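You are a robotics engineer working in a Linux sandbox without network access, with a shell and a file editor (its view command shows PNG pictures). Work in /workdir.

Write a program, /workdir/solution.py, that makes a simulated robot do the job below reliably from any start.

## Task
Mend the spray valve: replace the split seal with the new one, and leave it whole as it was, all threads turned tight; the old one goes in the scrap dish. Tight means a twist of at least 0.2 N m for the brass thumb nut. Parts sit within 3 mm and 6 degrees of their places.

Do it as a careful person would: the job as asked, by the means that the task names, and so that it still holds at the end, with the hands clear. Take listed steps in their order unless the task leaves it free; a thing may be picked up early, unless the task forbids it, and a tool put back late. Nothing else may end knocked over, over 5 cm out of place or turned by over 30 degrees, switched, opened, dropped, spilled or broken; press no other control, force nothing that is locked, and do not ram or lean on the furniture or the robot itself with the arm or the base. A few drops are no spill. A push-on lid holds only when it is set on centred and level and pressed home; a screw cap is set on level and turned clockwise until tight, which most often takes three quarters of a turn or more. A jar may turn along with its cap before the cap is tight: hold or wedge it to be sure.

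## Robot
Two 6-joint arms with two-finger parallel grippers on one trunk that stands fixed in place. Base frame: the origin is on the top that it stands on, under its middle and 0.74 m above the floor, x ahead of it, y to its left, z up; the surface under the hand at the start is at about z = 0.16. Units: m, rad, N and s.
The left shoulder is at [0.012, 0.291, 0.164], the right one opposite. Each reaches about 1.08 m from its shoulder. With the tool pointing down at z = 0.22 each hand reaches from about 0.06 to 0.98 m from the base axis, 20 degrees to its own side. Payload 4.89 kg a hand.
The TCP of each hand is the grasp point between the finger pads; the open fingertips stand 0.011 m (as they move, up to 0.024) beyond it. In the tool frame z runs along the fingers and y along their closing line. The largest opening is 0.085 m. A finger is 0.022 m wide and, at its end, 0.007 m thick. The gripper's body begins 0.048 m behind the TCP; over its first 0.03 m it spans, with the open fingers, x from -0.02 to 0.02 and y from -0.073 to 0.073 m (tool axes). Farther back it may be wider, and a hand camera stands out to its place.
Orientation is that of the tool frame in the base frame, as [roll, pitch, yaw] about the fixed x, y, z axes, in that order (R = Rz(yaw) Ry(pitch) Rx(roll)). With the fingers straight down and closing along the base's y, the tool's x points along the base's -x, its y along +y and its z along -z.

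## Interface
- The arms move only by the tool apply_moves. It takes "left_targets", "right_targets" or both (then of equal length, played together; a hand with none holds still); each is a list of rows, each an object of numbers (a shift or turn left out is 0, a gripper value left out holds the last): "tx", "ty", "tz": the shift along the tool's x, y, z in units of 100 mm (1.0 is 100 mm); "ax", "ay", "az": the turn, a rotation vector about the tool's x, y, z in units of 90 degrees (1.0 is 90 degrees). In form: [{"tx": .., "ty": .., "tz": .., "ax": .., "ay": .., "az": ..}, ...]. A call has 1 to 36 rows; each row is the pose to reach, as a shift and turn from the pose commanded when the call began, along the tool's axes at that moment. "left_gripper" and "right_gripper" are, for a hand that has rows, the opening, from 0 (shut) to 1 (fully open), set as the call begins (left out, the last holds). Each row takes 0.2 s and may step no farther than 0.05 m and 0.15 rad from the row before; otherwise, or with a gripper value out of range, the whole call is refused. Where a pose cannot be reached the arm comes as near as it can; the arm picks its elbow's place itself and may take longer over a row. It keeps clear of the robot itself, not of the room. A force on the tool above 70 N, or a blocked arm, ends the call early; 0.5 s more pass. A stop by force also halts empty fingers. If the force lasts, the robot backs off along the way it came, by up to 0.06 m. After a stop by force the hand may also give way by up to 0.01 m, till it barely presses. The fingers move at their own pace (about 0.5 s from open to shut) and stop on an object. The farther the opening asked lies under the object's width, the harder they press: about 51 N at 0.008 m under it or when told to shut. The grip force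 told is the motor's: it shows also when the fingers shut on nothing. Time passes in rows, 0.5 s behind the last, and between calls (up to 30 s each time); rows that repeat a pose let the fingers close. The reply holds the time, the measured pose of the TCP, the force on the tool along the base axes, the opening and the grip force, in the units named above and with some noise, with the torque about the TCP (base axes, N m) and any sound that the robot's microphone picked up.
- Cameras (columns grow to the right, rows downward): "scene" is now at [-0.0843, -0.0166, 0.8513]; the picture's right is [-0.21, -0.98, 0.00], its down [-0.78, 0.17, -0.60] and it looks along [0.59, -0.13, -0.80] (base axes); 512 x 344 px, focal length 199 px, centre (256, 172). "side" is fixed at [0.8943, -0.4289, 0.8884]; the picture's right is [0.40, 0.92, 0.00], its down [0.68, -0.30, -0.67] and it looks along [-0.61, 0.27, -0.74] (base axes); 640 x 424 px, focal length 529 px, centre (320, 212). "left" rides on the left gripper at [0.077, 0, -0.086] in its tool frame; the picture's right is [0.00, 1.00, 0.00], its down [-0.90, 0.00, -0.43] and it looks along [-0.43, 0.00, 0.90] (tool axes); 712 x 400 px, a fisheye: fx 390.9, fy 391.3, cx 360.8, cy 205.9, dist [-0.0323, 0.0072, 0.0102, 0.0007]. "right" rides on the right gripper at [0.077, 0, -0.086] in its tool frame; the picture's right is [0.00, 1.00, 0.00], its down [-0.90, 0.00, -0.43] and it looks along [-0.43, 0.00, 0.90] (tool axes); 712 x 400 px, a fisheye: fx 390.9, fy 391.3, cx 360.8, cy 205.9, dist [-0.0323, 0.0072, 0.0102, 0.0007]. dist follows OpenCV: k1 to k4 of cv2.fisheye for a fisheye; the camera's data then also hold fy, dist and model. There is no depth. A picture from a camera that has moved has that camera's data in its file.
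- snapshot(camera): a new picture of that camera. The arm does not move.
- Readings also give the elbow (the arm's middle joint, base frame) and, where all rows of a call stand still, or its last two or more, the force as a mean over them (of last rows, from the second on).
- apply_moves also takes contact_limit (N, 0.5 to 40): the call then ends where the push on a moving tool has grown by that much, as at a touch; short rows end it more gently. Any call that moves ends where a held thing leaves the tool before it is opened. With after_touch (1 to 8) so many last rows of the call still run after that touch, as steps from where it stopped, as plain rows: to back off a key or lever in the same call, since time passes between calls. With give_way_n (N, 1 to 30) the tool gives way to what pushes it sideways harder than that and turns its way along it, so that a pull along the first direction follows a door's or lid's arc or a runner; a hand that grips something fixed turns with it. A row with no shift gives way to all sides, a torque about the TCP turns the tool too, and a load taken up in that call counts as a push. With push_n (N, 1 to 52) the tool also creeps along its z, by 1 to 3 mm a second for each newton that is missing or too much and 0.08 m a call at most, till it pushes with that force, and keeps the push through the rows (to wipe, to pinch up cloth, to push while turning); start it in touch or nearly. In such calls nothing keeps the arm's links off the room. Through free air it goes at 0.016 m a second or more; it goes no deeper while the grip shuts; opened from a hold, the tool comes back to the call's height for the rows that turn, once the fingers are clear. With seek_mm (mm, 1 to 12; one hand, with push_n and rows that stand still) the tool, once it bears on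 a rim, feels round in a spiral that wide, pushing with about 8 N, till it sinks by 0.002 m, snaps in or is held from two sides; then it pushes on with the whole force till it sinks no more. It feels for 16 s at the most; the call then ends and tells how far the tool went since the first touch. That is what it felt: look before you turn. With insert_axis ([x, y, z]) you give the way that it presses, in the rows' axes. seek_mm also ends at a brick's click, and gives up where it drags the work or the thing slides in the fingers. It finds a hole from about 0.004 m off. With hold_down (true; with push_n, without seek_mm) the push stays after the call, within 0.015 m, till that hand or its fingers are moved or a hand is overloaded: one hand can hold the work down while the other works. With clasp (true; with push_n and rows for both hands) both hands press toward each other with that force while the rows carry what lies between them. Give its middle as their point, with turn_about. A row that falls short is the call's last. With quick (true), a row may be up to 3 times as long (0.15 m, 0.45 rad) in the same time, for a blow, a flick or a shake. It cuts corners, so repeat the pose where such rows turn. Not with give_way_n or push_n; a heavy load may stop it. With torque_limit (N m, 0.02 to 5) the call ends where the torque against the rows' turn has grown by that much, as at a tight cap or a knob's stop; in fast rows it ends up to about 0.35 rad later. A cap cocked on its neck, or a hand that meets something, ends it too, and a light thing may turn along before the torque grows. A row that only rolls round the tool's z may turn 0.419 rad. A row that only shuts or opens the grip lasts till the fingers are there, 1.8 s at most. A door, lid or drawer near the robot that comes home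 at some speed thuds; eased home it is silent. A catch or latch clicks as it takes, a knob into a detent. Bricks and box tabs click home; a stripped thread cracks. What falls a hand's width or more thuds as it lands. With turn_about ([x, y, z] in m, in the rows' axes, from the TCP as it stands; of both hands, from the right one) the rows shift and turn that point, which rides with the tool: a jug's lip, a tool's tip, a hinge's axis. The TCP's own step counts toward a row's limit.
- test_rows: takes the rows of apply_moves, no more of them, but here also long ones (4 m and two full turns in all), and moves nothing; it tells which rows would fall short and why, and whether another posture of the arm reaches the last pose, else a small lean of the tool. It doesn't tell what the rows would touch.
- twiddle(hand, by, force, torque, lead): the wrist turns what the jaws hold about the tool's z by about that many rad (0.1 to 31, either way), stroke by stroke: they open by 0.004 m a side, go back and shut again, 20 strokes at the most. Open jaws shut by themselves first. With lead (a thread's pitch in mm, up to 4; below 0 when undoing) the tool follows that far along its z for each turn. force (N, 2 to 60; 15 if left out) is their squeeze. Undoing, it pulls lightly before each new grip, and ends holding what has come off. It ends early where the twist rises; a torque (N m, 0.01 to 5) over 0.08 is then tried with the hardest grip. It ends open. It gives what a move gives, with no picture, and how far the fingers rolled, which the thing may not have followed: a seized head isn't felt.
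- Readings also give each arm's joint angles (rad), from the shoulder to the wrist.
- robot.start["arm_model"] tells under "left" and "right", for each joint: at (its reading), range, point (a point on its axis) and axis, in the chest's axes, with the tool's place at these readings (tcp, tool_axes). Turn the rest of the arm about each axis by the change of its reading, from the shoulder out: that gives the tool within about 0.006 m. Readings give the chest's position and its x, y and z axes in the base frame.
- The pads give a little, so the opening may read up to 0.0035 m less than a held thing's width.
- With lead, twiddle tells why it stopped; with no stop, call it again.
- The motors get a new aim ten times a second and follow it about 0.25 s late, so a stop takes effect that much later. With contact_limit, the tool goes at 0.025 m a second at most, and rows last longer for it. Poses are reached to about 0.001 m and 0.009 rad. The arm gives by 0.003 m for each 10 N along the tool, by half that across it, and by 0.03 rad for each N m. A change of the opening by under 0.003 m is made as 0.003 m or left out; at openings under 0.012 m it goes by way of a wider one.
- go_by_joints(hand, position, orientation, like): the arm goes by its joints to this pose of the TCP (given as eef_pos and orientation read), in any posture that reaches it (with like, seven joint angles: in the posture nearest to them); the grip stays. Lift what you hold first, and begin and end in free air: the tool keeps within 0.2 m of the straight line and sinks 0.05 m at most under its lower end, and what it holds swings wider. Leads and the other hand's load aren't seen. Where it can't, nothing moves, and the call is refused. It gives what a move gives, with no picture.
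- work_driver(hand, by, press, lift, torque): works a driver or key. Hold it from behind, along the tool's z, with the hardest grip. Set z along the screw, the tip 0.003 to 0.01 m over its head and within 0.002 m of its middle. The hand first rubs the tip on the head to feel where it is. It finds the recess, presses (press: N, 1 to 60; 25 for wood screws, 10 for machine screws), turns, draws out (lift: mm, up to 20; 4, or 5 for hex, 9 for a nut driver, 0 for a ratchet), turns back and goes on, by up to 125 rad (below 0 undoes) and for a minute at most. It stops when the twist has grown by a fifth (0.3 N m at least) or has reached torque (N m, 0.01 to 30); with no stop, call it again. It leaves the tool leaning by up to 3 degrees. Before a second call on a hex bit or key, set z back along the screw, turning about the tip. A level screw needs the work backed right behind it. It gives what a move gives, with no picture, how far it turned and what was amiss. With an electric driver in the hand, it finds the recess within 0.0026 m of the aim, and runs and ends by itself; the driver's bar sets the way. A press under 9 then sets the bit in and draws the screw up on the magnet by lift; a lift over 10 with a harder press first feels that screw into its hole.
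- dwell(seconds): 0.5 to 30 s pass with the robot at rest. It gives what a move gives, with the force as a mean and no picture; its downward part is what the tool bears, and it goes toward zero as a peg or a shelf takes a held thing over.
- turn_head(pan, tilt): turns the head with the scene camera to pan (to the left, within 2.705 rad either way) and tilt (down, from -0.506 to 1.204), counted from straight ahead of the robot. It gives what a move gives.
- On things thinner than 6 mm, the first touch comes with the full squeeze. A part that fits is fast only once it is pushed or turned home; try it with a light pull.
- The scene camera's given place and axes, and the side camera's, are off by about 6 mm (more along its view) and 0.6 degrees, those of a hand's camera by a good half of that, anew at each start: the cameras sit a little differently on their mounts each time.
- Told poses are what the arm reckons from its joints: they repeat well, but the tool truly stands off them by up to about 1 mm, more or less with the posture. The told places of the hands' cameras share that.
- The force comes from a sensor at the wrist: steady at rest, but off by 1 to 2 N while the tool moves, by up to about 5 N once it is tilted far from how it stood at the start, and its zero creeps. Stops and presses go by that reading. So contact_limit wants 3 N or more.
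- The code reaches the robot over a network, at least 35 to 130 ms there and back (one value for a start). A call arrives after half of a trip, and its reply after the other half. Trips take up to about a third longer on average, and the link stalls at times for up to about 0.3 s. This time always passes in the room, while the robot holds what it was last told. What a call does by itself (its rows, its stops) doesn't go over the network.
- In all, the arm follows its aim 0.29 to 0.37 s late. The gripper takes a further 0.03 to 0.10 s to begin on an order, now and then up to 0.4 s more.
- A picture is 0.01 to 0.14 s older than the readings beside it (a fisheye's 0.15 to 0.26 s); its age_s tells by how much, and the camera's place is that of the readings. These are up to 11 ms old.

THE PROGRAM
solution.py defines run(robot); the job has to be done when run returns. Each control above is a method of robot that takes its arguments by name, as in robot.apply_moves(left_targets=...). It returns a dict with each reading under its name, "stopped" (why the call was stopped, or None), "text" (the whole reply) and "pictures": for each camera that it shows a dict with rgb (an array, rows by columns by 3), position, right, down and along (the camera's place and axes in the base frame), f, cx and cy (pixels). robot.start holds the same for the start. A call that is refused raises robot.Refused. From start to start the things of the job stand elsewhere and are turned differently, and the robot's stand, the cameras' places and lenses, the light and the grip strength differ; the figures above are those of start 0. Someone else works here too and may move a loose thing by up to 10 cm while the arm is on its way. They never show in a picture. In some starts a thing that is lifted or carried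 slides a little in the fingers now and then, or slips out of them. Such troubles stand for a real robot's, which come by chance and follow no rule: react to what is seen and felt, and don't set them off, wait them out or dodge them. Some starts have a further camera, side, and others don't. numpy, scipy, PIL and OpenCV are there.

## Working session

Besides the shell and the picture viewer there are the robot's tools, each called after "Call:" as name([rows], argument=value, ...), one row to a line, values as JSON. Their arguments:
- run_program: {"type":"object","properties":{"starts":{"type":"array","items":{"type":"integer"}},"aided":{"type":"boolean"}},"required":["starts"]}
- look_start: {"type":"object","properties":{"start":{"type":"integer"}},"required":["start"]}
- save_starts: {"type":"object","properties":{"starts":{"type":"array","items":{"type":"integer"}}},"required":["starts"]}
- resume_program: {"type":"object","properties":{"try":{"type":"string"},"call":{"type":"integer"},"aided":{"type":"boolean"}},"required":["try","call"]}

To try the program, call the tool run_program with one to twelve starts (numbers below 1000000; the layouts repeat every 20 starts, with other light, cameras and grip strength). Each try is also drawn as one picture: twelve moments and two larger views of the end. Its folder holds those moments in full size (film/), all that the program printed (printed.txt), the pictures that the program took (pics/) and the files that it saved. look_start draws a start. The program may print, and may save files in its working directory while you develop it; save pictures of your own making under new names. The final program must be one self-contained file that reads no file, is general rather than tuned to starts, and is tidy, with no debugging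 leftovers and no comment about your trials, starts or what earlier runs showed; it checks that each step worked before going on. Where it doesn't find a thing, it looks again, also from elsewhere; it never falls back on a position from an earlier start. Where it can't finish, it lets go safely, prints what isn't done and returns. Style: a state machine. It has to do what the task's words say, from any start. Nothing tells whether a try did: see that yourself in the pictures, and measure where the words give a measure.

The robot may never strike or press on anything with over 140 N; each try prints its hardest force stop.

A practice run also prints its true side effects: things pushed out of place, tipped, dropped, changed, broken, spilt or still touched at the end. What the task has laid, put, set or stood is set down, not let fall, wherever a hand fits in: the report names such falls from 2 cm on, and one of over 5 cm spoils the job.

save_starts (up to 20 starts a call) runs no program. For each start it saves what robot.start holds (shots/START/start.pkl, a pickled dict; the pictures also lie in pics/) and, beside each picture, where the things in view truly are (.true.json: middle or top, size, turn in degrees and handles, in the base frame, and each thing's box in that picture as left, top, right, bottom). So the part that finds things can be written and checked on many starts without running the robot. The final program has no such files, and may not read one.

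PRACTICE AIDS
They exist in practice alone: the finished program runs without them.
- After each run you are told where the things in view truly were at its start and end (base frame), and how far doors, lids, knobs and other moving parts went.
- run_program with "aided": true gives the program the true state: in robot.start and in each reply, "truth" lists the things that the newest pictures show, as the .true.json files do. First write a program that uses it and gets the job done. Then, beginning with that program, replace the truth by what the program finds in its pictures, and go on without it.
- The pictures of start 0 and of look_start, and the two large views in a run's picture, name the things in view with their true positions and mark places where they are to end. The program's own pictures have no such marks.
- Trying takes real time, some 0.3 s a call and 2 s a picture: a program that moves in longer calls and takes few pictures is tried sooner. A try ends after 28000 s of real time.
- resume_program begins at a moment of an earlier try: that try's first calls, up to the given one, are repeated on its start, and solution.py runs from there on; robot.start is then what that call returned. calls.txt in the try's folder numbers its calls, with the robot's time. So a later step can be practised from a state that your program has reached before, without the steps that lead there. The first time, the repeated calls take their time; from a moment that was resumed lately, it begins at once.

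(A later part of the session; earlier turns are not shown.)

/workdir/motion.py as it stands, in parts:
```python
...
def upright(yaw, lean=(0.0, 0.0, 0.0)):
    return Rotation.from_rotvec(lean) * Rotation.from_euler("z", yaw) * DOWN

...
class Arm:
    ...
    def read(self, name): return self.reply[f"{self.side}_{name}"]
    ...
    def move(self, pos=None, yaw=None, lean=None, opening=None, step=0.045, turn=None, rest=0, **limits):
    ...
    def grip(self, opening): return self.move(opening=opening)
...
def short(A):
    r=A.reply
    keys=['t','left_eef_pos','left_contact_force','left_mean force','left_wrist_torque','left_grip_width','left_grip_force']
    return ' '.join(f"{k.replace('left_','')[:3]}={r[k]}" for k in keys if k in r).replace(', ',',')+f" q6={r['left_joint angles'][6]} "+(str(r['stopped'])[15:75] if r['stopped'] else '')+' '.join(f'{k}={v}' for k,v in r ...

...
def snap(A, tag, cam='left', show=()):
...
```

Call:
resume_program(try="009_start0", call=233, aided=true)

```text
start 0: the program ran to its end; ended at 406 s after 86 calls; force stops 0; side effects: spv nut is still touched; picture: runs/010_start0/film.png
truly, at the start (base frame, m): clamped spray valve middle [0.287, -0.062, 0.059], turned -106.0 degrees; new seal middle [0.27, -0.272, 0.013], turned 149.0 degrees; spray face middle [0.271, -0.115, 0.1], turned -106.0 degrees; brass thumb nut middle [0.271, -0.115, 0.117], turned -106.0 degrees; spv scrap top [0.326, 0.146, 0.004], turned -123.0 degrees; spray valve leaflet middle [0.519, -0.076, 0.133], turned -90.0 degrees; scrap dish middle [0.326, 0.146, 0.013], turned -123.0 degrees
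truly, at the end (base frame, m): clamped spray valve middle [0.286, -0.062, 0.059], turned -106.0 degrees; new seal middle [0.271, -0.115, 0.094], turned 141.0 degrees; spray face middle [0.271, -0.116, 0.1], turned -120.0 degrees; brass thumb nut middle [0.271, -0.115, 0.117], turned 96.0 degrees; split seal middle [0.326, 0.147, 0.009], turned -108.0 degrees; spv scrap top [0.326, 0.146, 0.004], turned -123.0 degrees; spares board middle [0.306, -0.274, 0.004], turned -81.0 degrees; spray valve leaflet middle [0.519, -0.076, 0.133], turned -90.0 degrees; scrap dish middle [0.326, 0.146, 0.013], turned -123.0 degrees
, 0.059] y-106.0 t0; spray face [0.271, -0.116, 0.101] y-113.0 t0; brass thumb  [0.271, -0.115, 0.117] y123.0 t0; spray valve  [0.519, -0.076, 0.133] y-90.0 t0
18 t=391.7 eef=[0.2708,-0.1153,0.137] con=[-0.2,-0.3,-0.2] mea=[-0.2,-0.18,-0.16] wri=[0.05,-0.04,0.02] gri=0.0247 gri=50.6 q6=1.208 
19 t=393.0 eef=[0.2708,-0.1153,0.1369] con=[0.1,-0.2,0.0] mea=[0.19,-0.3,-0.15] wri=[0.06,0.02,0.06] gri=0.0247 gri=50.8 q6=1.169 
20 t=394.3 eef=[0.2708,-0.1153,0.1369] con=[0.0,-0.5,0.4] mea=[-0.06,-0.05,0.34] wri=[0.03,-0.02,0.04] gri=0.0247 gri=50.5 q6=1.129 
     a clamped spra [0.286, -0.062, 0.059] y-106.0 t0; spray face [0.271, -0.116, 0.101] y-114.0 t0; brass thumb  [0.271, -0.115, 0.117] y116.0 t0; spray valve  [0.519, -0.076, 0.133] y-90.0 t0
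21 t=395.7 eef=[0.2708,-0.1153,0.1369] con=[0.3,-0.1,0.4] mea=[0.12,0.07,0.29] wri=[0.06,0.06,0.04] gri=0.0247 gri=51.2 q6=1.089 
22 t=397.0 eef=[0.2708,-0.1153,0.1369] con=[0.2,0.3,1.0] mea=[0.35,-0.23,0.37] wri=[0.01,0.09,0.07] gri=0.0247 gri=50.7 q6=1.051 
23 t=398.3 eef=[0.2708,-0.1153,0.1369] con=[0.3,0.0,-0.2] mea=[0.4,-0.01,0.05] wri=[0.01,0.04,0.04] gri=0.0247 gri=50.8 q6=1.009 
     a clamped spra [0.286, -0.062, 0.059] y-106.0 t0; spray face [0.271, -0.116, 0.101] y-116.0 t0; brass thumb  [0.271, -0.115, 0.117] y110.0 t0; spray valve  [0.519, -0.076, 0.133] y-90.0 t0
24 t=399.7 eef=[0.2708,-0.1153,0.1369] con=[0.4,0.0,0.0] mea=[0.34,-0.09,0.06] wri=[0.03,0.03,0.08] gri=0.0247 gri=50.9 q6=0.969 
25 t=401.0 eef=[0.2708,-0.1153,0.1369] con=[-0.1,0.2,0.1] mea=[0.04,0.2,0.24] wri=[-0.02,0.0,0.07] gri=0.0247 gri=50.4 q6=0.932 
26 t=402.2 eef=[0.2708,-0.1153,0.1369] con=[0.1,0.2,0.0] mea=[0.03,0.11,0.17] wri=[-0.03,0.03,0.06] gri=0.0247 gri=50.4 q6=0.888 
     a clamped spra [0.286, -0.062, 0.059] y-106.0 t0; spray face [0.271, -0.116, 0.101] y-118.0 t0; brass thumb  [0.271, -0.115, 0.117] y103.0 t0; spray valve  [0.519, -0.076, 0.133] y-90.0 t0
27 t=403.6 eef=[0.2708,-0.1153,0.1368] con=[0.3,-0.1,0.3] mea=[0.12,-0.07,0.21] wri=[0.03,0.07,0.09] gri=0.0247 gri=50.8 q6=0.848 
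28 t=404.9 eef=[0.2708,-0.1153,0.1368] con=[0.1,0.1,0.1] mea=[-0.02,0.04,0.09] wri=[0.02,0.03,0.09] gri=0.0247 gri=50.7 q6=0.81 
29 t=406.2 eef=[0.2708,-0.1153,0.1368] con=[0.2,-0.1,0.1] mea=[0.03,-0.19,0.15] wri=[0.05,0.04,0.09] gri=0.0247 gri=50.9 q6=0.77 
     a clamped spra [0.286, -0.062, 0.059] y-106.0 t0; spray face [0.271, -0.116, 0.1] y-120.0 t0; brass thumb  [0.271, -0.115, 0.117] y96.0 t0; spray valve  [0.519, -0.076, 0.133] y-90.0 t0
```

```bash
cd /workdir; cat runs/010_start0/printed.txt | sed 's/; spray valve  .*//; s/ con=[^ ]*//' | cut -c1-190; tail -1 runs/010_start0/calls.txt
```

```text
t=273.6 eef=[0.2715,-0.1153,0.1429] mea=[2.66,-1.26,-0.22] wri=[0.07,0.03,-0.03] gri=0.0259 gri=21.8 q6=0.958 
first t=276.5 eef=[0.2706,-0.1152,0.1423] mea=[0.15,0.68,-0.2] wri=[0.03,0.06,0.02] gri=0.0259 gri=21.7 q6=-2.693 
     a clamped spra [0.286, -0.062, 0.059] y-106.0 t0; spray face [0.271, -0.116, 0.101] y-105.0 t0; brass thumb  [0.271, -0.115, 0.122] y-114.0 t0
pull t=277.9 eef=[0.2706,-0.1152,0.1423] mea=[0.5,-0.26,-2.71] wri=[0.02,0.03,0.0] gri=0.0259 gri=21.7 q6=-2.693 
     a clamped spra [0.286, -0.062, 0.059] y-106.0 t0; spray face [0.271, -0.116, 0.101] y-105.0 t0; brass thumb  [0.271, -0.115, 0.122] y-114.0 t0
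stroke 0 t=289.5 eef=[0.2711,-0.1152,0.1412] wri=[0.05,0.09,0.04] gri=0.0247 gri=19.8 q6=-2.698 
     a clamped spra [0.286, -0.062, 0.059] y-106.0 t0; spray face [0.271, -0.116, 0.101] y-105.0 t0; brass thumb  [0.271, -0.115, 0.121] y-64.0 t0
stroke 1 t=300.2 eef=[0.271,-0.1153,0.1404] wri=[-0.02,0.04,0.04] gri=0.0259 gri=25.0 q6=-2.693 
     a clamped spra [0.286, -0.062, 0.059] y-106.0 t0; spray face [0.271, -0.116, 0.101] y-105.0 t0; brass thumb  [0.271, -0.115, 0.12] y-13.0 t0
stroke 2 t=310.6 eef=[0.2711,-0.1153,0.1393] wri=[0.02,0.06,0.04] gri=0.0247 gri=18.1 q6=-2.697 
     a clamped spra [0.286, -0.062, 0.059] y-106.0 t0; spray face [0.271, -0.116, 0.101] y-105.0 t0; brass thumb  [0.271, -0.115, 0.12] y41.0 t0
stroke 3 t=321.1 eef=[0.2711,-0.1152,0.1388] wri=[-0.04,0.02,0.03] gri=0.0259 gri=24.8 q6=-2.698 
     a clamped spra [0.286, -0.062, 0.059] y-106.0 t0; spray face [0.271, -0.116, 0.101] y-105.0 t0; brass thumb  [0.271, -0.115, 0.119] y92.0 t0
stroke 4 t=335.7 eef=[0.271,-0.1154,0.1378] wri=[0.02,0.04,0.02] gri=0.0247 gri=16.7 q6=-2.704 
     a clamped spra [0.286, -0.062, 0.059] y-106.0 t0; spray face [0.271, -0.116, 0.101] y-105.0 t0; brass thumb  [0.271, -0.115, 0.118] y149.0 t0
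stroke 5 t=353.7 eef=[0.2711,-0.1152,0.1367] wri=[0.08,0.03,0.04] gri=0.0259 gri=24.7 q6=-2.698 
     a clamped spra [0.286, -0.062, 0.059] y-106.0 t0; spray face [0.271, -0.116, 0.101] y-105.0 t0; brass thumb  [0.271, -0.115, 0.117] y-160.0 t0
stroke 6 t=362.9 eef=[0.2707,-0.1154,0.1371] wri=[0.04,-0.01,-0.08] gri=0.0247 gri=17.7 q6=1.794 7 (left hand): the torque grew by the amount asked; the comm
     a clamped spra [0.286, -0.062, 0.059] y-106.0 t0; spray face [0.271, -0.116, 0.101] y-106.0 t0; brass thumb  [0.271, -0.115, 0.117] y155.0 t0
zero t=365.4 eef=[0.2707,-0.1154,0.137] mea=[0.21,-0.15,0.19] wri=[0.07,0.02,0.02] gri=0.0343 gri=0.0 q6=1.965 
0 t=367.8 eef=[0.2707,-0.1154,0.1371] mea=[0.04,-0.21,0.3] wri=[0.06,0.03,0.03] gri=0.0257 gri=50.6 q6=1.93 
1 t=369.1 eef=[0.2707,-0.1154,0.1371] mea=[-0.01,0.14,0.46] wri=[-0.01,0.02,0.04] gri=0.0257 gri=50.8 q6=1.885 
2 t=370.4 eef=[0.2707,-0.1154,0.1371] mea=[0.1,0.14,-0.13] wri=[-0.01,0.04,0.02] gri=0.0257 gri=51.1 q6=1.85 
     a clamped spra [0.286, -0.062, 0.059] y-106.0 t0; spray face [0.271, -0.116, 0.101] y-107.0 t0; brass thumb  [0.271, -0.115, 0.117] y148.0 t0
3 t=371.8 eef=[0.2707,-0.1154,0.1371] mea=[-0.02,0.18,0.32] wri=[0.02,0.03,0.05] gri=0.0257 gri=50.5 q6=1.805 
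4 t=373.1 eef=[0.2707,-0.1154,0.1371] mea=[0.0,0.1,0.27] wri=[0.02,0.06,0.05] gri=0.0257 gri=50.9 q6=1.77 
5 t=374.4 eef=[0.2707,-0.1154,0.1371] mea=[0.06,0.02,0.17] wri=[0.0,0.03,0.05] gri=0.0257 gri=50.9 q6=1.724 
     a clamped spra [0.286, -0.062, 0.059] y-106.0 t0; spray face [0.271, -0.116, 0.101] y-108.0 t0; brass thumb  [0.271, -0.115, 0.117] y141.0 t0
6 t=375.8 eef=[0.2707,-0.1154,0.1371] mea=[0.23,-0.14,-0.03] wri=[0.06,0.05,0.03] gri=0.0257 gri=51.1 q6=1.691 
7 t=377.1 eef=[0.2707,-0.1154,0.1371] mea=[0.06,-0.02,0.38] wri=[0.03,0.01,0.05] gri=0.0257 gri=50.9 q6=1.651 
8 t=378.4 eef=[0.2707,-0.1154,0.1371] mea=[0.05,0.0,0.22] wri=[0.06,0.06,0.06] gri=0.0257 gri=50.2 q6=1.607 
     a clamped spra [0.286, -0.062, 0.059] y-106.0 t0; spray face [0.271, -0.116, 0.101] y-109.0 t0; brass thumb  [0.271, -0.115, 0.117] y134.0 t0
9 t=379.8 eef=[0.2707,-0.1155,0.137] mea=[0.14,0.16,0.35] wri=[0.06,0.05,0.05] gri=0.0257 gri=50.3 q6=1.569 
10 t=381.0 eef=[0.2708,-0.1155,0.137] mea=[0.2,-0.31,0.61] wri=[0.08,0.04,0.03] gri=0.0257 gri=50.8 q6=1.527 
11 t=382.3 eef=[0.2708,-0.1154,0.137] mea=[0.47,-0.3,0.5] wri=[0.2,0.14,0.03] gri=0.0257 gri=49.8 q6=1.485 
     a clamped spra [0.286, -0.062, 0.059] y-106.0 t0; spray face [0.271, -0.116, 0.101] y-111.0 t0; brass thumb  [0.271, -0.115, 0.117] y130.0 t0
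12 t=383.7 eef=[0.2708,-0.1154,0.137] mea=[0.22,0.01,-0.07] wri=[0.01,0.0,0.03] gri=0.0252 gri=50.7 q6=1.449 
13 t=385.0 eef=[0.2708,-0.1154,0.137] mea=[0.16,0.47,-0.07] wri=[-0.05,0.0,-0.01] gri=0.0252 gri=50.5 q6=1.403 
14 t=386.3 eef=[0.2708,-0.1154,0.137] mea=[0.23,0.33,0.31] wri=[-0.01,0.02,0.05] gri=0.0247 gri=51.2 q6=1.367 
     a clamped spra [0.286, -0.062, 0.059] y-106.0 t0; spray face [0.271, -0.116, 0.101] y-111.0 t0; brass thumb  [0.271, -0.115, 0.117] y129.0 t0
15 t=387.7 eef=[0.2708,-0.1154,0.137] mea=[0.28,0.1,0.16] wri=[-0.01,0.03,0.04] gri=0.0247 gri=50.7 q6=1.328 
16 t=389.0 eef=[0.2708,-0.1153,0.137] mea=[0.16,0.26,0.15] wri=[-0.01,0.03,0.04] gri=0.0247 gri=50.7 q6=1.286 
17 t=390.3 eef=[0.2708,-0.1153,0.137] mea=[0.12,-0.28,0.25] wri=[0.1,0.03,0.06] gri=0.0247 gri=50.4 q6=1.248 
     a clamped spra [0.286, -0.062, 0.059] y-106.0 t0; spray face [0.271, -0.116, 0.101] y-113.0 t0; brass thumb  [0.271, -0.115, 0.117] y123.0 t0
18 t=391.7 eef=[0.2708,-0.1153,0.137] mea=[-0.2,-0.18,-0.16] wri=[0.05,-0.04,0.02] gri=0.0247 gri=50.6 q6=1.208 
19 t=393.0 eef=[0.2708,-0.1153,0.1369] mea=[0.19,-0.3,-0.15] wri=[0.06,0.02,0.06] gri=0.0247 gri=50.8 q6=1.169 
20 t=394.3 eef=[0.2708,-0.1153,0.1369] mea=[-0.06,-0.05,0.34] wri=[0.03,-0.02,0.04] gri=0.0247 gri=50.5 q6=1.129 
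     a clamped spra [0.286, -0.062, 0.059] y-106.0 t0; spray face [0.271, -0.116, 0.101] y-114.0 t0; brass thumb  [0.271, -0.115, 0.117] y116.0 t0
21 t=395.7 eef=[0.2708,-0.1153,0.1369] mea=[0.12,0.07,0.29] wri=[0.06,0.06,0.04] gri=0.0247 gri=51.2 q6=1.089 
22 t=397.0 eef=[0.2708,-0.1153,0.1369] mea=[0.35,-0.23,0.37] wri=[0.01,0.09,0.07] gri=0.0247 gri=50.7 q6=1.051 
23 t=398.3 eef=[0.2708,-0.1153,0.1369] mea=[0.4,-0.01,0.05] wri=[0.01,0.04,0.04] gri=0.0247 gri=50.8 q6=1.009 
     a clamped spra [0.286, -0.062, 0.059] y-106.0 t0; spray face [0.271, -0.116, 0.101] y-116.0 t0; brass thumb  [0.271, -0.115, 0.117] y110.0 t0
24 t=399.7 eef=[0.2708,-0.1153,0.1369] mea=[0.34,-0.09,0.06] wri=[0.03,0.03,0.08] gri=0.0247 gri=50.9 q6=0.969 
25 t=401.0 eef=[0.2708,-0.1153,0.1369] mea=[0.04,0.2,0.24] wri=[-0.02,0.0,0.07] gri=0.0247 gri=50.4 q6=0.932 
26 t=402.2 eef=[0.2708,-0.1153,0.1369] mea=[0.03,0.11,0.17] wri=[-0.03,0.03,0.06] gri=0.0247 gri=50.4 q6=0.888 
     a clamped spra [0.286, -0.062, 0.059] y-106.0 t0; spray face [0.271, -0.116, 0.101] y-118.0 t0; brass thumb  [0.271, -0.115, 0.117] y103.0 t0
27 t=403.6 eef=[0.2708,-0.1153,0.1368] mea=[0.12,-0.07,0.21] wri=[0.03,0.07,0.09] gri=0.0247 gri=50.8 q6=0.848 
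28 t=404.9 eef=[0.2708,-0.1153,0.1368] mea=[-0.02,0.04,0.09] wri=[0.02,0.03,0.09] gri=0.0247 gri=50.7 q6=0.81 
29 t=406.2 eef=[0.2708,-0.1153,0.1368] mea=[0.03,-0.19,0.15] wri=[0.05,0.04,0.09] gri=0.0247 gri=50.9 q6=0.77 
     a clamped spra [0.286, -0.062, 0.059] y-106.0 t0; spray face [0.271, -0.116, 0.1] y-120.0 t0; brass thumb  [0.271, -0.115, 0.117] y96.0 t0
319 406.3 s snapshot
```

```bash
cd /workdir; cat > body.py <<'E'
def run(robot):
    L=Arm(robot,'left'); L.lean=np.zeros(3)
    q1=L.read('joint angles')[0]; ya,yb=-2.7-q1,2.7-q1
    S=('nut','valve','face')
    L.move([0.2711,-0.1153,L.pos[2]-0.0005],rest=2)
    L.move(L.pos-[0,0,0.0006],ya,rest=2)
    for k in range(6):
        L.grip(0.034); L.move(yaw=yb); L.grip(0.0)
        ok=L.move(L.pos-[0,0,0.00086],ya,torque_limit=0.15); print('stroke',k,short(L))
        if not ok: break
    L.grip(0.034); L.move(yaw=yb,rest=2); print('zero',short(L)); L.grip(0.0)
    L.move(yaw=L.yaw-1.5,rest=2);
    for k in range(36):
        L.move(L.pos-[0,0,0.000016],yaw=L.yaw-0.1,rest=1); print(k,short(L))
        if k%3==2: snap(L,'a',show=S)
        if L.read('wrist_torque')[2]>0.9: break
    L.grip(0.034); snap(L,'a',show=S)
E
cat motion.py body.py > solution.py
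```

```text
(no output)
```

Call:
resume_program(try="009_start0", call=233, aided=true)

```text
start 0: the program ran to its end; ended at 384 s after 80 calls; force stops 0; side effects: none; picture: runs/011_start0/film.png
truly, at the start (base frame, m): clamped spray valve middle [0.287, -0.062, 0.059], turned -106.0 degrees; new seal middle [0.27, -0.272, 0.013], turned 149.0 degrees; spray face middle [0.271, -0.115, 0.1], turned -106.0 degrees; brass thumb nut middle [0.271, -0.115, 0.117], turned -106.0 degrees; spv scrap top [0.326, 0.146, 0.004], turned -123.0 degrees; spray valve leaflet middle [0.519, -0.076, 0.133], turned -90.0 degrees; scrap dish middle [0.326, 0.146, 0.013], turned -123.0 degrees
truly, at the end (base frame, m): clamped spray valve middle [0.286, -0.062, 0.059], turned -106.0 degrees; spray face middle [0.271, -0.116, 0.1], turned -128.0 degrees; brass thumb nut middle [0.271, -0.115, 0.117], turned 37.0 degrees; split seal middle [0.326, 0.147, 0.009], turned -108.0 degrees; spv scrap top [0.326, 0.146, 0.004], turned -123.0 degrees; spares board middle [0.306, -0.274, 0.004], turned -81.0 degrees; spray valve leaflet middle [0.519, -0.076, 0.133], turned -90.0 degrees; scrap dish middle [0.326, 0.146, 0.013], turned -123.0 degrees
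17] gri=0.0259 gri=50.7 q6=-1.19 
     a clamped spra [0.286, -0.062, 0.059] y-106.0 t0; spray face [0.271, -0.116, 0.1] y-123.0 t0; brass thumb  [0.271, -0.115, 0.117] y43.0 t0; spray valve  [0.519, -0.076, 0.133] y-90.0 t0
24 t=368.9 eef=[0.2709,-0.1155,0.1366] con=[0.7,0.0,0.6] wri=[-0.09,0.03,0.06] gri=0.0257 gri=51.5 q6=-1.299 
25 t=370.0 eef=[0.2709,-0.1154,0.1367] con=[-0.2,0.1,0.1] wri=[0.02,0.01,0.09] gri=0.0247 gri=50.7 q6=-1.395 
26 t=371.1 eef=[0.271,-0.1154,0.1368] con=[0.7,-0.6,-0.1] wri=[0.0,0.04,0.37] gri=0.0247 gri=50.8 q6=-1.484 
     a clamped spra [0.286, -0.062, 0.059] y-106.0 t0; spray face [0.271, -0.116, 0.1] y-123.0 t0; brass thumb  [0.271, -0.115, 0.117] y42.0 t0; spray valve  [0.519, -0.076, 0.133] y-90.0 t0
27 t=372.3 eef=[0.2711,-0.1153,0.1369] con=[0.7,-1.3,0.4] wri=[0.17,0.08,0.37] gri=0.0257 gri=50.7 q6=-1.585 
28 t=373.5 eef=[0.2711,-0.1151,0.1371] con=[-1.2,1.4,0.3] wri=[-0.16,-0.07,0.35] gri=0.0257 gri=50.5 q6=-1.689 
29 t=374.7 eef=[0.2712,-0.1151,0.1371] con=[0.8,-1.3,-0.3] wri=[0.24,0.11,0.22] gri=0.0259 gri=50.8 q6=-1.789 
     a clamped spra [0.286, -0.062, 0.059] y-106.0 t0; spray face [0.271, -0.116, 0.1] y-126.0 t0; brass thumb  [0.271, -0.115, 0.117] y40.0 t0; spray valve  [0.519, -0.076, 0.133] y-90.0 t0
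30 t=376.1 eef=[0.2712,-0.1151,0.137] con=[0.2,0.5,0.5] wri=[-0.04,0.06,0.15] gri=0.0259 gri=50.5 q6=-1.894 
31 t=377.2 eef=[0.2712,-0.1151,0.137] con=[0.2,-0.2,0.2] wri=[-0.02,-0.01,0.05] gri=0.0257 gri=50.9 q6=-1.995 
32 t=379.1 eef=[0.2713,-0.1151,0.137] con=[-0.3,0.5,1.0] wri=[0.0,0.04,0.11] gri=0.0247 gri=50.5 q6=-2.094 
     a clamped spra [0.286, -0.062, 0.059] y-106.0 t0; spray face [0.271, -0.116, 0.1] y-126.0 t0; brass thumb  [0.271, -0.115, 0.117] y40.0 t0; spray valve  [0.519, -0.076, 0.133] y-90.0 t0
33 t=380.3 eef=[0.2714,-0.1152,0.137] con=[1.1,-1.1,0.7] wri=[0.05,-0.01,0.36] gri=0.0252 gri=50.5 q6=-2.183 
34 t=381.4 eef=[0.2714,-0.1152,0.137] con=[-0.2,0.0,0.5] wri=[-0.05,0.05,0.39] gri=0.0257 gri=50.3 q6=-2.286 
35 t=382.5 eef=[0.2715,-0.1153,0.1369] con=[-0.2,0.3,1.1] wri=[0.03,0.08,0.34] gri=0.0259 gri=51.1 q6=-2.391 
     a clamped spra [0.286, -0.062, 0.059] y-106.0 t0; spray face [0.271, -0.116, 0.1] y-128.0 t0; brass thumb  [0.271, -0.115, 0.117] y37.0 t0; spray valve  [0.519, -0.076, 0.133] y-90.0 t0
     a clamped spra [0.286, -0.062, 0.059] y-106.0 t0; spray face [0.271, -0.116, 0.1] y-128.0 t0; brass thumb  [0.271, -0.115, 0.117] y37.0 t0; spray valve  [0.519, -0.076, 0.133] y-90.0 t0
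```

```bash
cd /workdir; cat runs/011_start0/printed.txt | sed 's/; spray valve  .*//; s/ eef=[^ ]*//' | cut -c1-190; tail -1 runs/011_start0/calls.txt
```

```text
stroke 0 t=285.7 con=[0.6,0.6,-0.2] wri=[-0.02,0.1,0.04] gri=0.0247 gri=50.6 q6=-2.7 
stroke 1 t=294.9 con=[0.0,0.1,0.1] wri=[0.06,0.03,0.03] gri=0.0259 gri=50.9 q6=-2.697 
stroke 2 t=304.4 con=[0.1,0.1,0.1] wri=[0.04,0.01,0.02] gri=0.0247 gri=50.5 q6=-2.702 
stroke 3 t=313.6 con=[0.1,0.1,-0.2] wri=[0.08,0.05,0.03] gri=0.0259 gri=51.0 q6=-2.7 
stroke 4 t=322.8 con=[0.1,0.6,0.3] wri=[-0.02,0.04,0.02] gri=0.0257 gri=50.6 q6=-2.698 
stroke 5 t=332.0 con=[0.2,0.5,-0.1] wri=[-0.01,0.04,0.04] gri=0.0257 gri=51.2 q6=-2.698 
zero t=336.9 con=[0.2,0.0,0.1] mea=[0.39,0.08,0.13] wri=[0.02,0.04,0.01] gri=0.0343 gri=0.2 q6=2.704 
0 t=341.0 con=[-0.2,0.8,0.5] wri=[-0.1,0.03,0.07] gri=0.0259 gri=51.3 q6=1.108 
1 t=342.1 con=[-0.2,-0.4,0.4] wri=[0.12,-0.02,0.09] gri=0.0259 gri=50.5 q6=1.011 
2 t=343.2 con=[0.4,-0.1,0.1] wri=[0.02,0.03,0.09] gri=0.0257 gri=51.1 q6=0.909 
     a clamped spra [0.286, -0.062, 0.059] y-106.0 t0; spray face [0.271, -0.115, 0.1] y-108.0 t0; brass thumb  [0.271, -0.115, 0.117] y93.0 t0
3 t=344.4 con=[0.5,-0.2,0.0] wri=[0.07,0.03,0.0] gri=0.0252 gri=50.5 q6=0.805 
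4 t=345.5 con=[0.5,0.4,0.4] wri=[-0.04,0.05,0.1] gri=0.0247 gri=50.8 q6=0.71 
5 t=346.6 con=[0.1,0.2,-0.2] wri=[-0.02,-0.03,0.12] gri=0.0247 gri=50.8 q6=0.606 
     a clamped spra [0.286, -0.062, 0.059] y-106.0 t0; spray face [0.271, -0.116, 0.1] y-109.0 t0; brass thumb  [0.271, -0.115, 0.117] y87.0 t0
6 t=347.8 con=[0.4,0.0,0.1] wri=[0.02,0.04,0.14] gri=0.0247 gri=50.7 q6=0.51 
7 t=348.9 con=[0.4,-0.2,0.7] wri=[0.09,0.02,0.15] gri=0.0247 gri=51.0 q6=0.412 
8 t=350.0 con=[0.0,0.4,0.6] wri=[-0.06,0.05,0.28] gri=0.0247 gri=51.4 q6=0.312 
     a clamped spra [0.286, -0.062, 0.059] y-106.0 t0; spray face [0.271, -0.116, 0.1] y-112.0 t0; brass thumb  [0.271, -0.115, 0.117] y71.0 t0
9 t=351.2 con=[0.5,0.1,0.4] wri=[-0.01,0.07,0.31] gri=0.0247 gri=51.0 q6=0.211 
10 t=352.3 con=[-0.2,-0.3,0.3] wri=[0.03,0.01,0.26] gri=0.0247 gri=50.4 q6=0.113 
11 t=353.4 con=[-0.4,-0.3,0.1] wri=[0.03,0.01,0.3] gri=0.0247 gri=51.3 q6=0.016 
     a clamped spra [0.286, -0.062, 0.059] y-106.0 t0; spray face [0.271, -0.116, 0.1] y-116.0 t0; brass thumb  [0.271, -0.115, 0.117] y56.0 t0
12 t=354.6 con=[-0.3,-0.1,0.3] wri=[-0.03,0.04,0.41] gri=0.0252 gri=51.2 q6=-0.082 
13 t=355.6 con=[0.7,0.0,0.1] wri=[0.09,0.13,0.43] gri=0.0252 gri=50.7 q6=-0.185 
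14 t=356.7 con=[-0.2,-0.1,-0.1] wri=[-0.05,0.21,0.32] gri=0.0257 gri=51.3 q6=-0.286 
     a clamped spra [0.286, -0.062, 0.059] y-106.0 t0; spray face [0.271, -0.116, 0.1] y-119.0 t0; brass thumb  [0.271, -0.115, 0.117] y48.0 t0
15 t=357.9 con=[-0.7,-0.1,0.3] wri=[0.05,-0.14,0.19] gri=0.0259 gri=51.2 q6=-0.391 
16 t=359.0 con=[-0.2,-0.2,0.1] wri=[0.02,0.19,0.16] gri=0.0259 gri=50.6 q6=-0.489 
17 t=360.1 con=[-0.6,0.0,0.1] wri=[-0.04,0.04,0.03] gri=0.0257 gri=51.4 q6=-0.593 
     a clamped spra [0.286, -0.062, 0.059] y-106.0 t0; spray face [0.271, -0.116, 0.1] y-120.0 t0; brass thumb  [0.271, -0.115, 0.117] y46.0 t0
18 t=362.1 con=[0.6,0.8,0.1] wri=[-0.01,0.16,-0.02] gri=0.0247 gri=50.2 q6=-0.696 
19 t=363.2 con=[-0.3,-0.3,0.3] wri=[0.05,0.02,0.34] gri=0.0247 gri=50.9 q6=-0.784 
20 t=364.3 con=[-0.2,-0.4,0.4] wri=[-0.07,-0.01,0.45] gri=0.0252 gri=50.6 q6=-0.883 
     a clamped spra [0.286, -0.062, 0.059] y-106.0 t0; spray face [0.271, -0.116, 0.1] y-121.0 t0; brass thumb  [0.271, -0.115, 0.117] y45.0 t0
21 t=365.5 con=[0.1,0.1,0.1] wri=[0.08,0.1,0.31] gri=0.0257 gri=51.0 q6=-0.988 
22 t=366.6 con=[-0.5,0.6,0.0] wri=[0.04,-0.01,0.24] gri=0.0259 gri=50.8 q6=-1.091 
23 t=367.7 con=[-0.1,-0.3,-0.1] wri=[-0.04,-0.08,0.17] gri=0.0259 gri=50.7 q6=-1.19 
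     a clamped spra [0.286, -0.062, 0.059] y-106.0 t0; spray face [0.271, -0.116, 0.1] y-123.0 t0; brass thumb  [0.271, -0.115, 0.117] y43.0 t0
24 t=368.9 con=[0.7,0.0,0.6] wri=[-0.09,0.03,0.06] gri=0.0257 gri=51.5 q6=-1.299 
25 t=370.0 con=[-0.2,0.1,0.1] wri=[0.02,0.01,0.09] gri=0.0247 gri=50.7 q6=-1.395 
26 t=371.1 con=[0.7,-0.6,-0.1] wri=[0.0,0.04,0.37] gri=0.0247 gri=50.8 q6=-1.484 
     a clamped spra [0.286, -0.062, 0.059] y-106.0 t0; spray face [0.271, -0.116, 0.1] y-123.0 t0; brass thumb  [0.271, -0.115, 0.117] y42.0 t0
27 t=372.3 con=[0.7,-1.3,0.4] wri=[0.17,0.08,0.37] gri=0.0257 gri=50.7 q6=-1.585 
28 t=373.5 con=[-1.2,1.4,0.3] wri=[-0.16,-0.07,0.35] gri=0.0257 gri=50.5 q6=-1.689 
29 t=374.7 con=[0.8,-1.3,-0.3] wri=[0.24,0.11,0.22] gri=0.0259 gri=50.8 q6=-1.789 
     a clamped spra [0.286, -0.062, 0.059] y-106.0 t0; spray face [0.271, -0.116, 0.1] y-126.0 t0; brass thumb  [0.271, -0.115, 0.117] y40.0 t0
30 t=376.1 con=[0.2,0.5,0.5] wri=[-0.04,0.06,0.15] gri=0.0259 gri=50.5 q6=-1.894 
31 t=377.2 con=[0.2,-0.2,0.2] wri=[-0.02,-0.01,0.05] gri=0.0257 gri=50.9 q6=-1.995 
32 t=379.1 con=[-0.3,0.5,1.0] wri=[0.0,0.04,0.11] gri=0.0247 gri=50.5 q6=-2.094 
     a clamped spra [0.286, -0.062, 0.059] y-106.0 t0; spray face [0.271, -0.116, 0.1] y-126.0 t0; brass thumb  [0.271, -0.115, 0.117] y40.0 t0
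33 t=380.3 con=[1.1,-1.1,0.7] wri=[0.05,-0.01,0.36] gri=0.0252 gri=50.5 q6=-2.183 
34 t=381.4 con=[-0.2,0.0,0.5] wri=[-0.05,0.05,0.39] gri=0.0257 gri=50.3 q6=-2.286 
35 t=382.5 con=[-0.2,0.3,1.1] wri=[0.03,0.08,0.34] gri=0.0259 gri=51.1 q6=-2.391 
     a clamped spra [0.286, -0.062, 0.059] y-106.0 t0; spray face [0.271, -0.116, 0.1] y-128.0 t0; brass thumb  [0.271, -0.115, 0.117] y37.0 t0
     a clamped spra [0.286, -0.062, 0.059] y-106.0 t0; spray face [0.271, -0.116, 0.1] y-128.0 t0; brass thumb  [0.271, -0.115, 0.117] y37.0 t0
313 383.8 s snapshot
```

```bash
cd /workdir; cat > body.py <<'E'
def run(robot):
    L=Arm(robot,'left')
    L.move([*L.pos[:2],0.40],0,[0,0,0],opening=0.04)
    rng=np.random.default_rng(1)
    P=np.array([0.27,-0.03,0.2])
    L.move(P+[0,0,0.1])
    def m(Q): return np.round((L.at-Q)*1000,1).tolist(), np.round(np.degrees((L.turn*upright(L.yaw).inv()).as_rotvec()),2).tolist()
    for k in range(8):
        Q=P+[*rng.uniform(-0.002,0.002,2),0]
        L.move(Q+[0.077,0,0.03]); L.move(Q+[0,0,0.03]); L.move(Q,rest=1); a=m(Q)
        L.move(rest=4); b=m(Q)
        L.move(Q-[0,0,0.004],contact_limit=4); c=m(Q-[0,0,0.004])
        L.move(Q-[0,0,0.008],contact_limit=4); d=m(Q-[0,0,0.008])
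        L.move(Q+[0,0,0.008]);L.move(Q-[0,0,0.004],contact_limit=4); e=m(Q-[0,0,0.004])
        print(a,b[0],c[0],d[0],e[0])
E
cat motion.py body.py > solution.py
```

```text
(no output)
```

Call:
run_program(starts=[1,4], aided=true)

```text
start 1: the program ran to its end; ended at 76 s after 66 calls; force stops 0; side effects: none; picture: runs/012_start1/film.png
truly, at the start (base frame, m): clamped spray valve middle [0.22, -0.055, 0.059], turned -130.0 degrees; new seal middle [0.366, -0.24, 0.013], turned 90.0 degrees; spray face middle [0.185, -0.097, 0.1], turned -130.0 degrees; brass thumb nut middle [0.185, -0.097, 0.117], turned -130.0 degrees; spv scrap top [0.318, 0.152, 0.004], turned -85.0 degrees; spray valve leaflet middle [0.574, -0.093, 0.133], turned -83.0 degrees; green t-shirt middle [0.392, -0.828, 0.044], its own corners (two of the hem, then the upper outer ends) [[0.297, -0.837, 0.005], [0.402, -0.808, 0.002], [0.311, -0.957, 0.012], [0.322, -0.768, 0.001]], the middle of its top edge [0.503, -0.86, 0.005], 12% lying open; scrap dish middle [0.318, 0.152, 0.013], turned -85.0 degrees
truly, at the end (base frame, m): clamped spray valve middle [0.22, -0.055, 0.059], turned -130.0 degrees; new seal middle [0.366, -0.24, 0.013], turned 90.0 degrees; spray face middle [0.185, -0.097, 0.1], turned -130.0 degrees; brass thumb nut middle [0.185, -0.097, 0.117], turned -130.0 degrees; spv scrap top [0.318, 0.152, 0.004], turned -85.0 degrees; scrap dish middle [0.318, 0.152, 0.013], turned -85.0 degrees; spray valve leaflet middle [0.574, -0.093, 0.133], turned -83.0 degrees; spares board middle [0.323, -0.299, 0.004], turned -91.0 degrees; green t-shirt middle [0.392, -0.828, 0.044], its own corners (two of the hem, then the upper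 outer ends) [[0.297, -0.837, 0.005], [0.402, -0.808, 0.002], [0.311, -0.957, 0.012], [0.322, -0.768, 0.001]], the middle of its top edge [0.503, -0.86, 0.005], 12% lying open
([-0.1, 0.1, 0.3], [0.03, 0.0, 0.02]) [-0.1, 0.2, 0.3] [-0.1, 0.1, 0.2] [-0.5, 0.1, 0.1] [-0.2, -0.0, -0.5]
([0.0, -0.2, 0.0], [0.02, -0.0, -0.02]) [0.0, -0.2, 0.1] [0.2, -0.2, -0.1] [0.0, 0.0, -0.2] [0.2, -0.4, -0.1]
([-0.1, 0.0, -0.3], [0.03, -0.0, -0.03]) [-0.1, 0.0, -0.2] [-0.3, 0.1, -0.4] [0.6, 0.5, 0.1] [0.4, 0.3, 0.4]
([-0.2, -0.0, 0.5], [-0.02, -0.0, 0.03]) [-0.2, -0.0, 0.6] [-0.2, 0.1, 0.3] [-0.2, -0.2, 0.0] [-0.2, -0.0, 0.7]
([-0.4, 0.1, -0.4], [-0.03, 0.0, -0.03]) [-0.4, 0.2, -0.2] [-0.2, -0.1, 0.4] [-0.1, -0.2, -0.1] [-0.2, -0.2, 0.4]
([0.2, 0.0, 0.2], [-0.03, -0.0, 0.02]) [0.2, 0.0, 0.3] [0.4, -0.2, 0.3] [0.3, -0.2, -0.1] [0.1, -0.4, 0.2]
([0.1, -0.3, 0.2], [-0.03, 0.0, -0.03]) [0.1, -0.3, 0.2] [0.2, -0.4, 0.0] [0.1, -0.1, -0.4] [-0.1, 0.2, 0.3]
([-0.0, 0.4, 0.2], [0.02, 0.0, 0.02]) [-0.0, 0.5, 0.3] [0.1, 0.5, 0.1] [0.1, 0.5, -0.3] [0.3, 0.3, 0.1]

start 4: the program ran to its end; ended at 79 s after 66 calls; force stops 0; side effects: none; picture: runs/012_start4/film.png
truly, at the start (base frame, m): clamped spray valve middle [0.232, -0.077, 0.059], turned -109.0 degrees; new seal middle [0.283, -0.312, 0.013], turned 100.0 degrees; spray face middle [0.214, -0.129, 0.1], turned -109.0 degrees; brass thumb nut middle [0.214, -0.129, 0.117], turned -109.0 degrees; spv scrap top [0.346, 0.133, 0.004], turned -109.0 degrees; spray valve leaflet middle [0.552, -0.105, 0.133], turned -93.0 degrees; spares board middle [0.34, -0.3, 0.004], turned -90.0 degrees; scrap dish middle [0.346, 0.133, 0.013], turned -109.0 degrees; green t-shirt middle [0.392, -0.828, 0.044], its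 own corners (two of the hem, then the upper outer ends) [[0.297, -0.837, 0.005], [0.402, -0.808, 0.002], [0.311, -0.957, 0.012], [0.322, -0.768, 0.001]], the middle of its top edge [0.503, -0.86, 0.005], 12% lying open
truly, at the end (base frame, m): clamped spray valve middle [0.232, -0.077, 0.059], turned -109.0 degrees; new seal middle [0.283, -0.312, 0.013], turned 100.0 degrees; spray face middle [0.214, -0.129, 0.1], turned -109.0 degrees; brass thumb nut middle [0.214, -0.129, 0.117], turned -109.0 degrees; spv scrap top [0.346, 0.133, 0.004], turned -109.0 degrees; scrap dish middle [0.346, 0.133, 0.013], turned -109.0 degrees; spray valve leaflet middle [0.552, -0.105, 0.133], turned -93.0 degrees; spares board middle [0.34, -0.3, 0.004], turned -90.0 degrees; green t-shirt middle [0.392, -0.828, 0.044], its own corners (two of the hem, then the upper outer ends) [[0.297, -0.837, 0.005], [0.402, -0.808, 0.002], [0.311, -0.957, 0.012], [0.322, -0.768, 0.001]], the middle of its top edge [0.503, -0.86, 0.005], 12% lying open
([0.3, -0.0, -0.1], [-0.03, -0.0, 0.03]) [0.3, -0.0, 0.0] [0.3, 0.2, -0.2] [0.2, 0.1, -0.2] [0.3, -0.0, -0.1]
([0.3, 0.2, -0.5], [-0.03, -0.0, 0.03]) [0.3, 0.2, -0.5] [0.1, 0.4, -0.3] [0.2, 0.1, -0.4] [0.2, 0.1, -0.5]
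([0.3, -0.1, 0.2], [0.02, 0.0, 0.02]) [0.3, -0.1, 0.3] [0.1, 0.1, 0.2] [0.3, 0.1, -0.2] [0.3, 0.2, -0.5]
([-0.1, -0.2, -0.2], [0.03, -0.0, -0.03]) [-0.1, -0.1, -0.1] [0.1, -0.1, -0.2] [-0.0, 0.1, -0.1] [-0.1, -0.1, -0.2]
([0.2, 0.3, -0.7], [-0.03, -0.0, 0.02]) [0.2, 0.3, -0.6] [0.3, 0.2, 0.2] [0.2, 0.1, 0.0] [0.2, 0.1, 0.1]
([-0.1, 0.3, -0.7], [-0.03, -0.0, 0.03]) [-0.1, 0.3, -0.6] [-0.1, 0.2, -0.3] [0.1, 0.4, -0.3] [-0.2, -0.2, 0.3]
([-0.1, 0.2, -0.3], [0.02, -0.0, -0.02]) [-0.1, 0.2, -0.2] [-0.2, 0.1, -0.3] [-0.5, 0.3, -0.5] [-0.1, -0.1, -0.3]
([0.1, 0.2, -0.3], [0.02, 0.0, 0.03]) [-0.0, 0.2, -0.2] [-0.1, 0.1, -0.2] [-0.1, 0.3, -0.2] [-0.2, 0.3, -0.6]
```

```bash
cd /workdir; cat runs/01[23]_start*/printed.txt
```

```text
([-0.1, 0.1, 0.3], [0.03, 0.0, 0.02]) [-0.1, 0.2, 0.3] [-0.1, 0.1, 0.2] [-0.5, 0.1, 0.1] [-0.2, -0.0, -0.5]
([0.0, -0.2, 0.0], [0.02, -0.0, -0.02]) [0.0, -0.2, 0.1] [0.2, -0.2, -0.1] [0.0, 0.0, -0.2] [0.2, -0.4, -0.1]
([-0.1, 0.0, -0.3], [0.03, -0.0, -0.03]) [-0.1, 0.0, -0.2] [-0.3, 0.1, -0.4] [0.6, 0.5, 0.1] [0.4, 0.3, 0.4]
([-0.2, -0.0, 0.5], [-0.02, -0.0, 0.03]) [-0.2, -0.0, 0.6] [-0.2, 0.1, 0.3] [-0.2, -0.2, 0.0] [-0.2, -0.0, 0.7]
([-0.4, 0.1, -0.4], [-0.03, 0.0, -0.03]) [-0.4, 0.2, -0.2] [-0.2, -0.1, 0.4] [-0.1, -0.2, -0.1] [-0.2, -0.2, 0.4]
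([0.2, 0.0, 0.2], [-0.03, -0.0, 0.02]) [0.2, 0.0, 0.3] [0.4, -0.2, 0.3] [0.3, -0.2, -0.1] [0.1, -0.4, 0.2]
([0.1, -0.3, 0.2], [-0.03, 0.0, -0.03]) [0.1, -0.3, 0.2] [0.2, -0.4, 0.0] [0.1, -0.1, -0.4] [-0.1, 0.2, 0.3]
([-0.0, 0.4, 0.2], [0.02, 0.0, 0.02]) [-0.0, 0.5, 0.3] [0.1, 0.5, 0.1] [0.1, 0.5, -0.3] [0.3, 0.3, 0.1]
([0.3, -0.0, -0.1], [-0.03, -0.0, 0.03]) [0.3, -0.0, 0.0] [0.3, 0.2, -0.2] [0.2, 0.1, -0.2] [0.3, -0.0, -0.1]
([0.3, 0.2, -0.5], [-0.03, -0.0, 0.03]) [0.3, 0.2, -0.5] [0.1, 0.4, -0.3] [0.2, 0.1, -0.4] [0.2, 0.1, -0.5]
([0.3, -0.1, 0.2], [0.02, 0.0, 0.02]) [0.3, -0.1, 0.3] [0.1, 0.1, 0.2] [0.3, 0.1, -0.2] [0.3, 0.2, -0.5]
([-0.1, -0.2, -0.2], [0.03, -0.0, -0.03]) [-0.1, -0.1, -0.1] [0.1, -0.1, -0.2] [-0.0, 0.1, -0.1] [-0.1, -0.1, -0.2]
([0.2, 0.3, -0.7], [-0.03, -0.0, 0.02]) [0.2, 0.3, -0.6] [0.3, 0.2, 0.2] [0.2, 0.1, 0.0] [0.2, 0.1, 0.1]
([-0.1, 0.3, -0.7], [-0.03, -0.0, 0.03]) [-0.1, 0.3, -0.6] [-0.1, 0.2, -0.3] [0.1, 0.4, -0.3] [-0.2, -0.2, 0.3]
([-0.1, 0.2, -0.3], [0.02, -0.0, -0.02]) [-0.1, 0.2, -0.2] [-0.2, 0.1, -0.3] [-0.5, 0.3, -0.5] [-0.1, -0.1, -0.3]
([0.1, 0.2, -0.3], [0.02, 0.0, 0.03]) [-0.0, 0.2, -0.2] [-0.1, 0.1, -0.2] [-0.1, 0.3, -0.2] [-0.2, 0.3, -0.6]
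```

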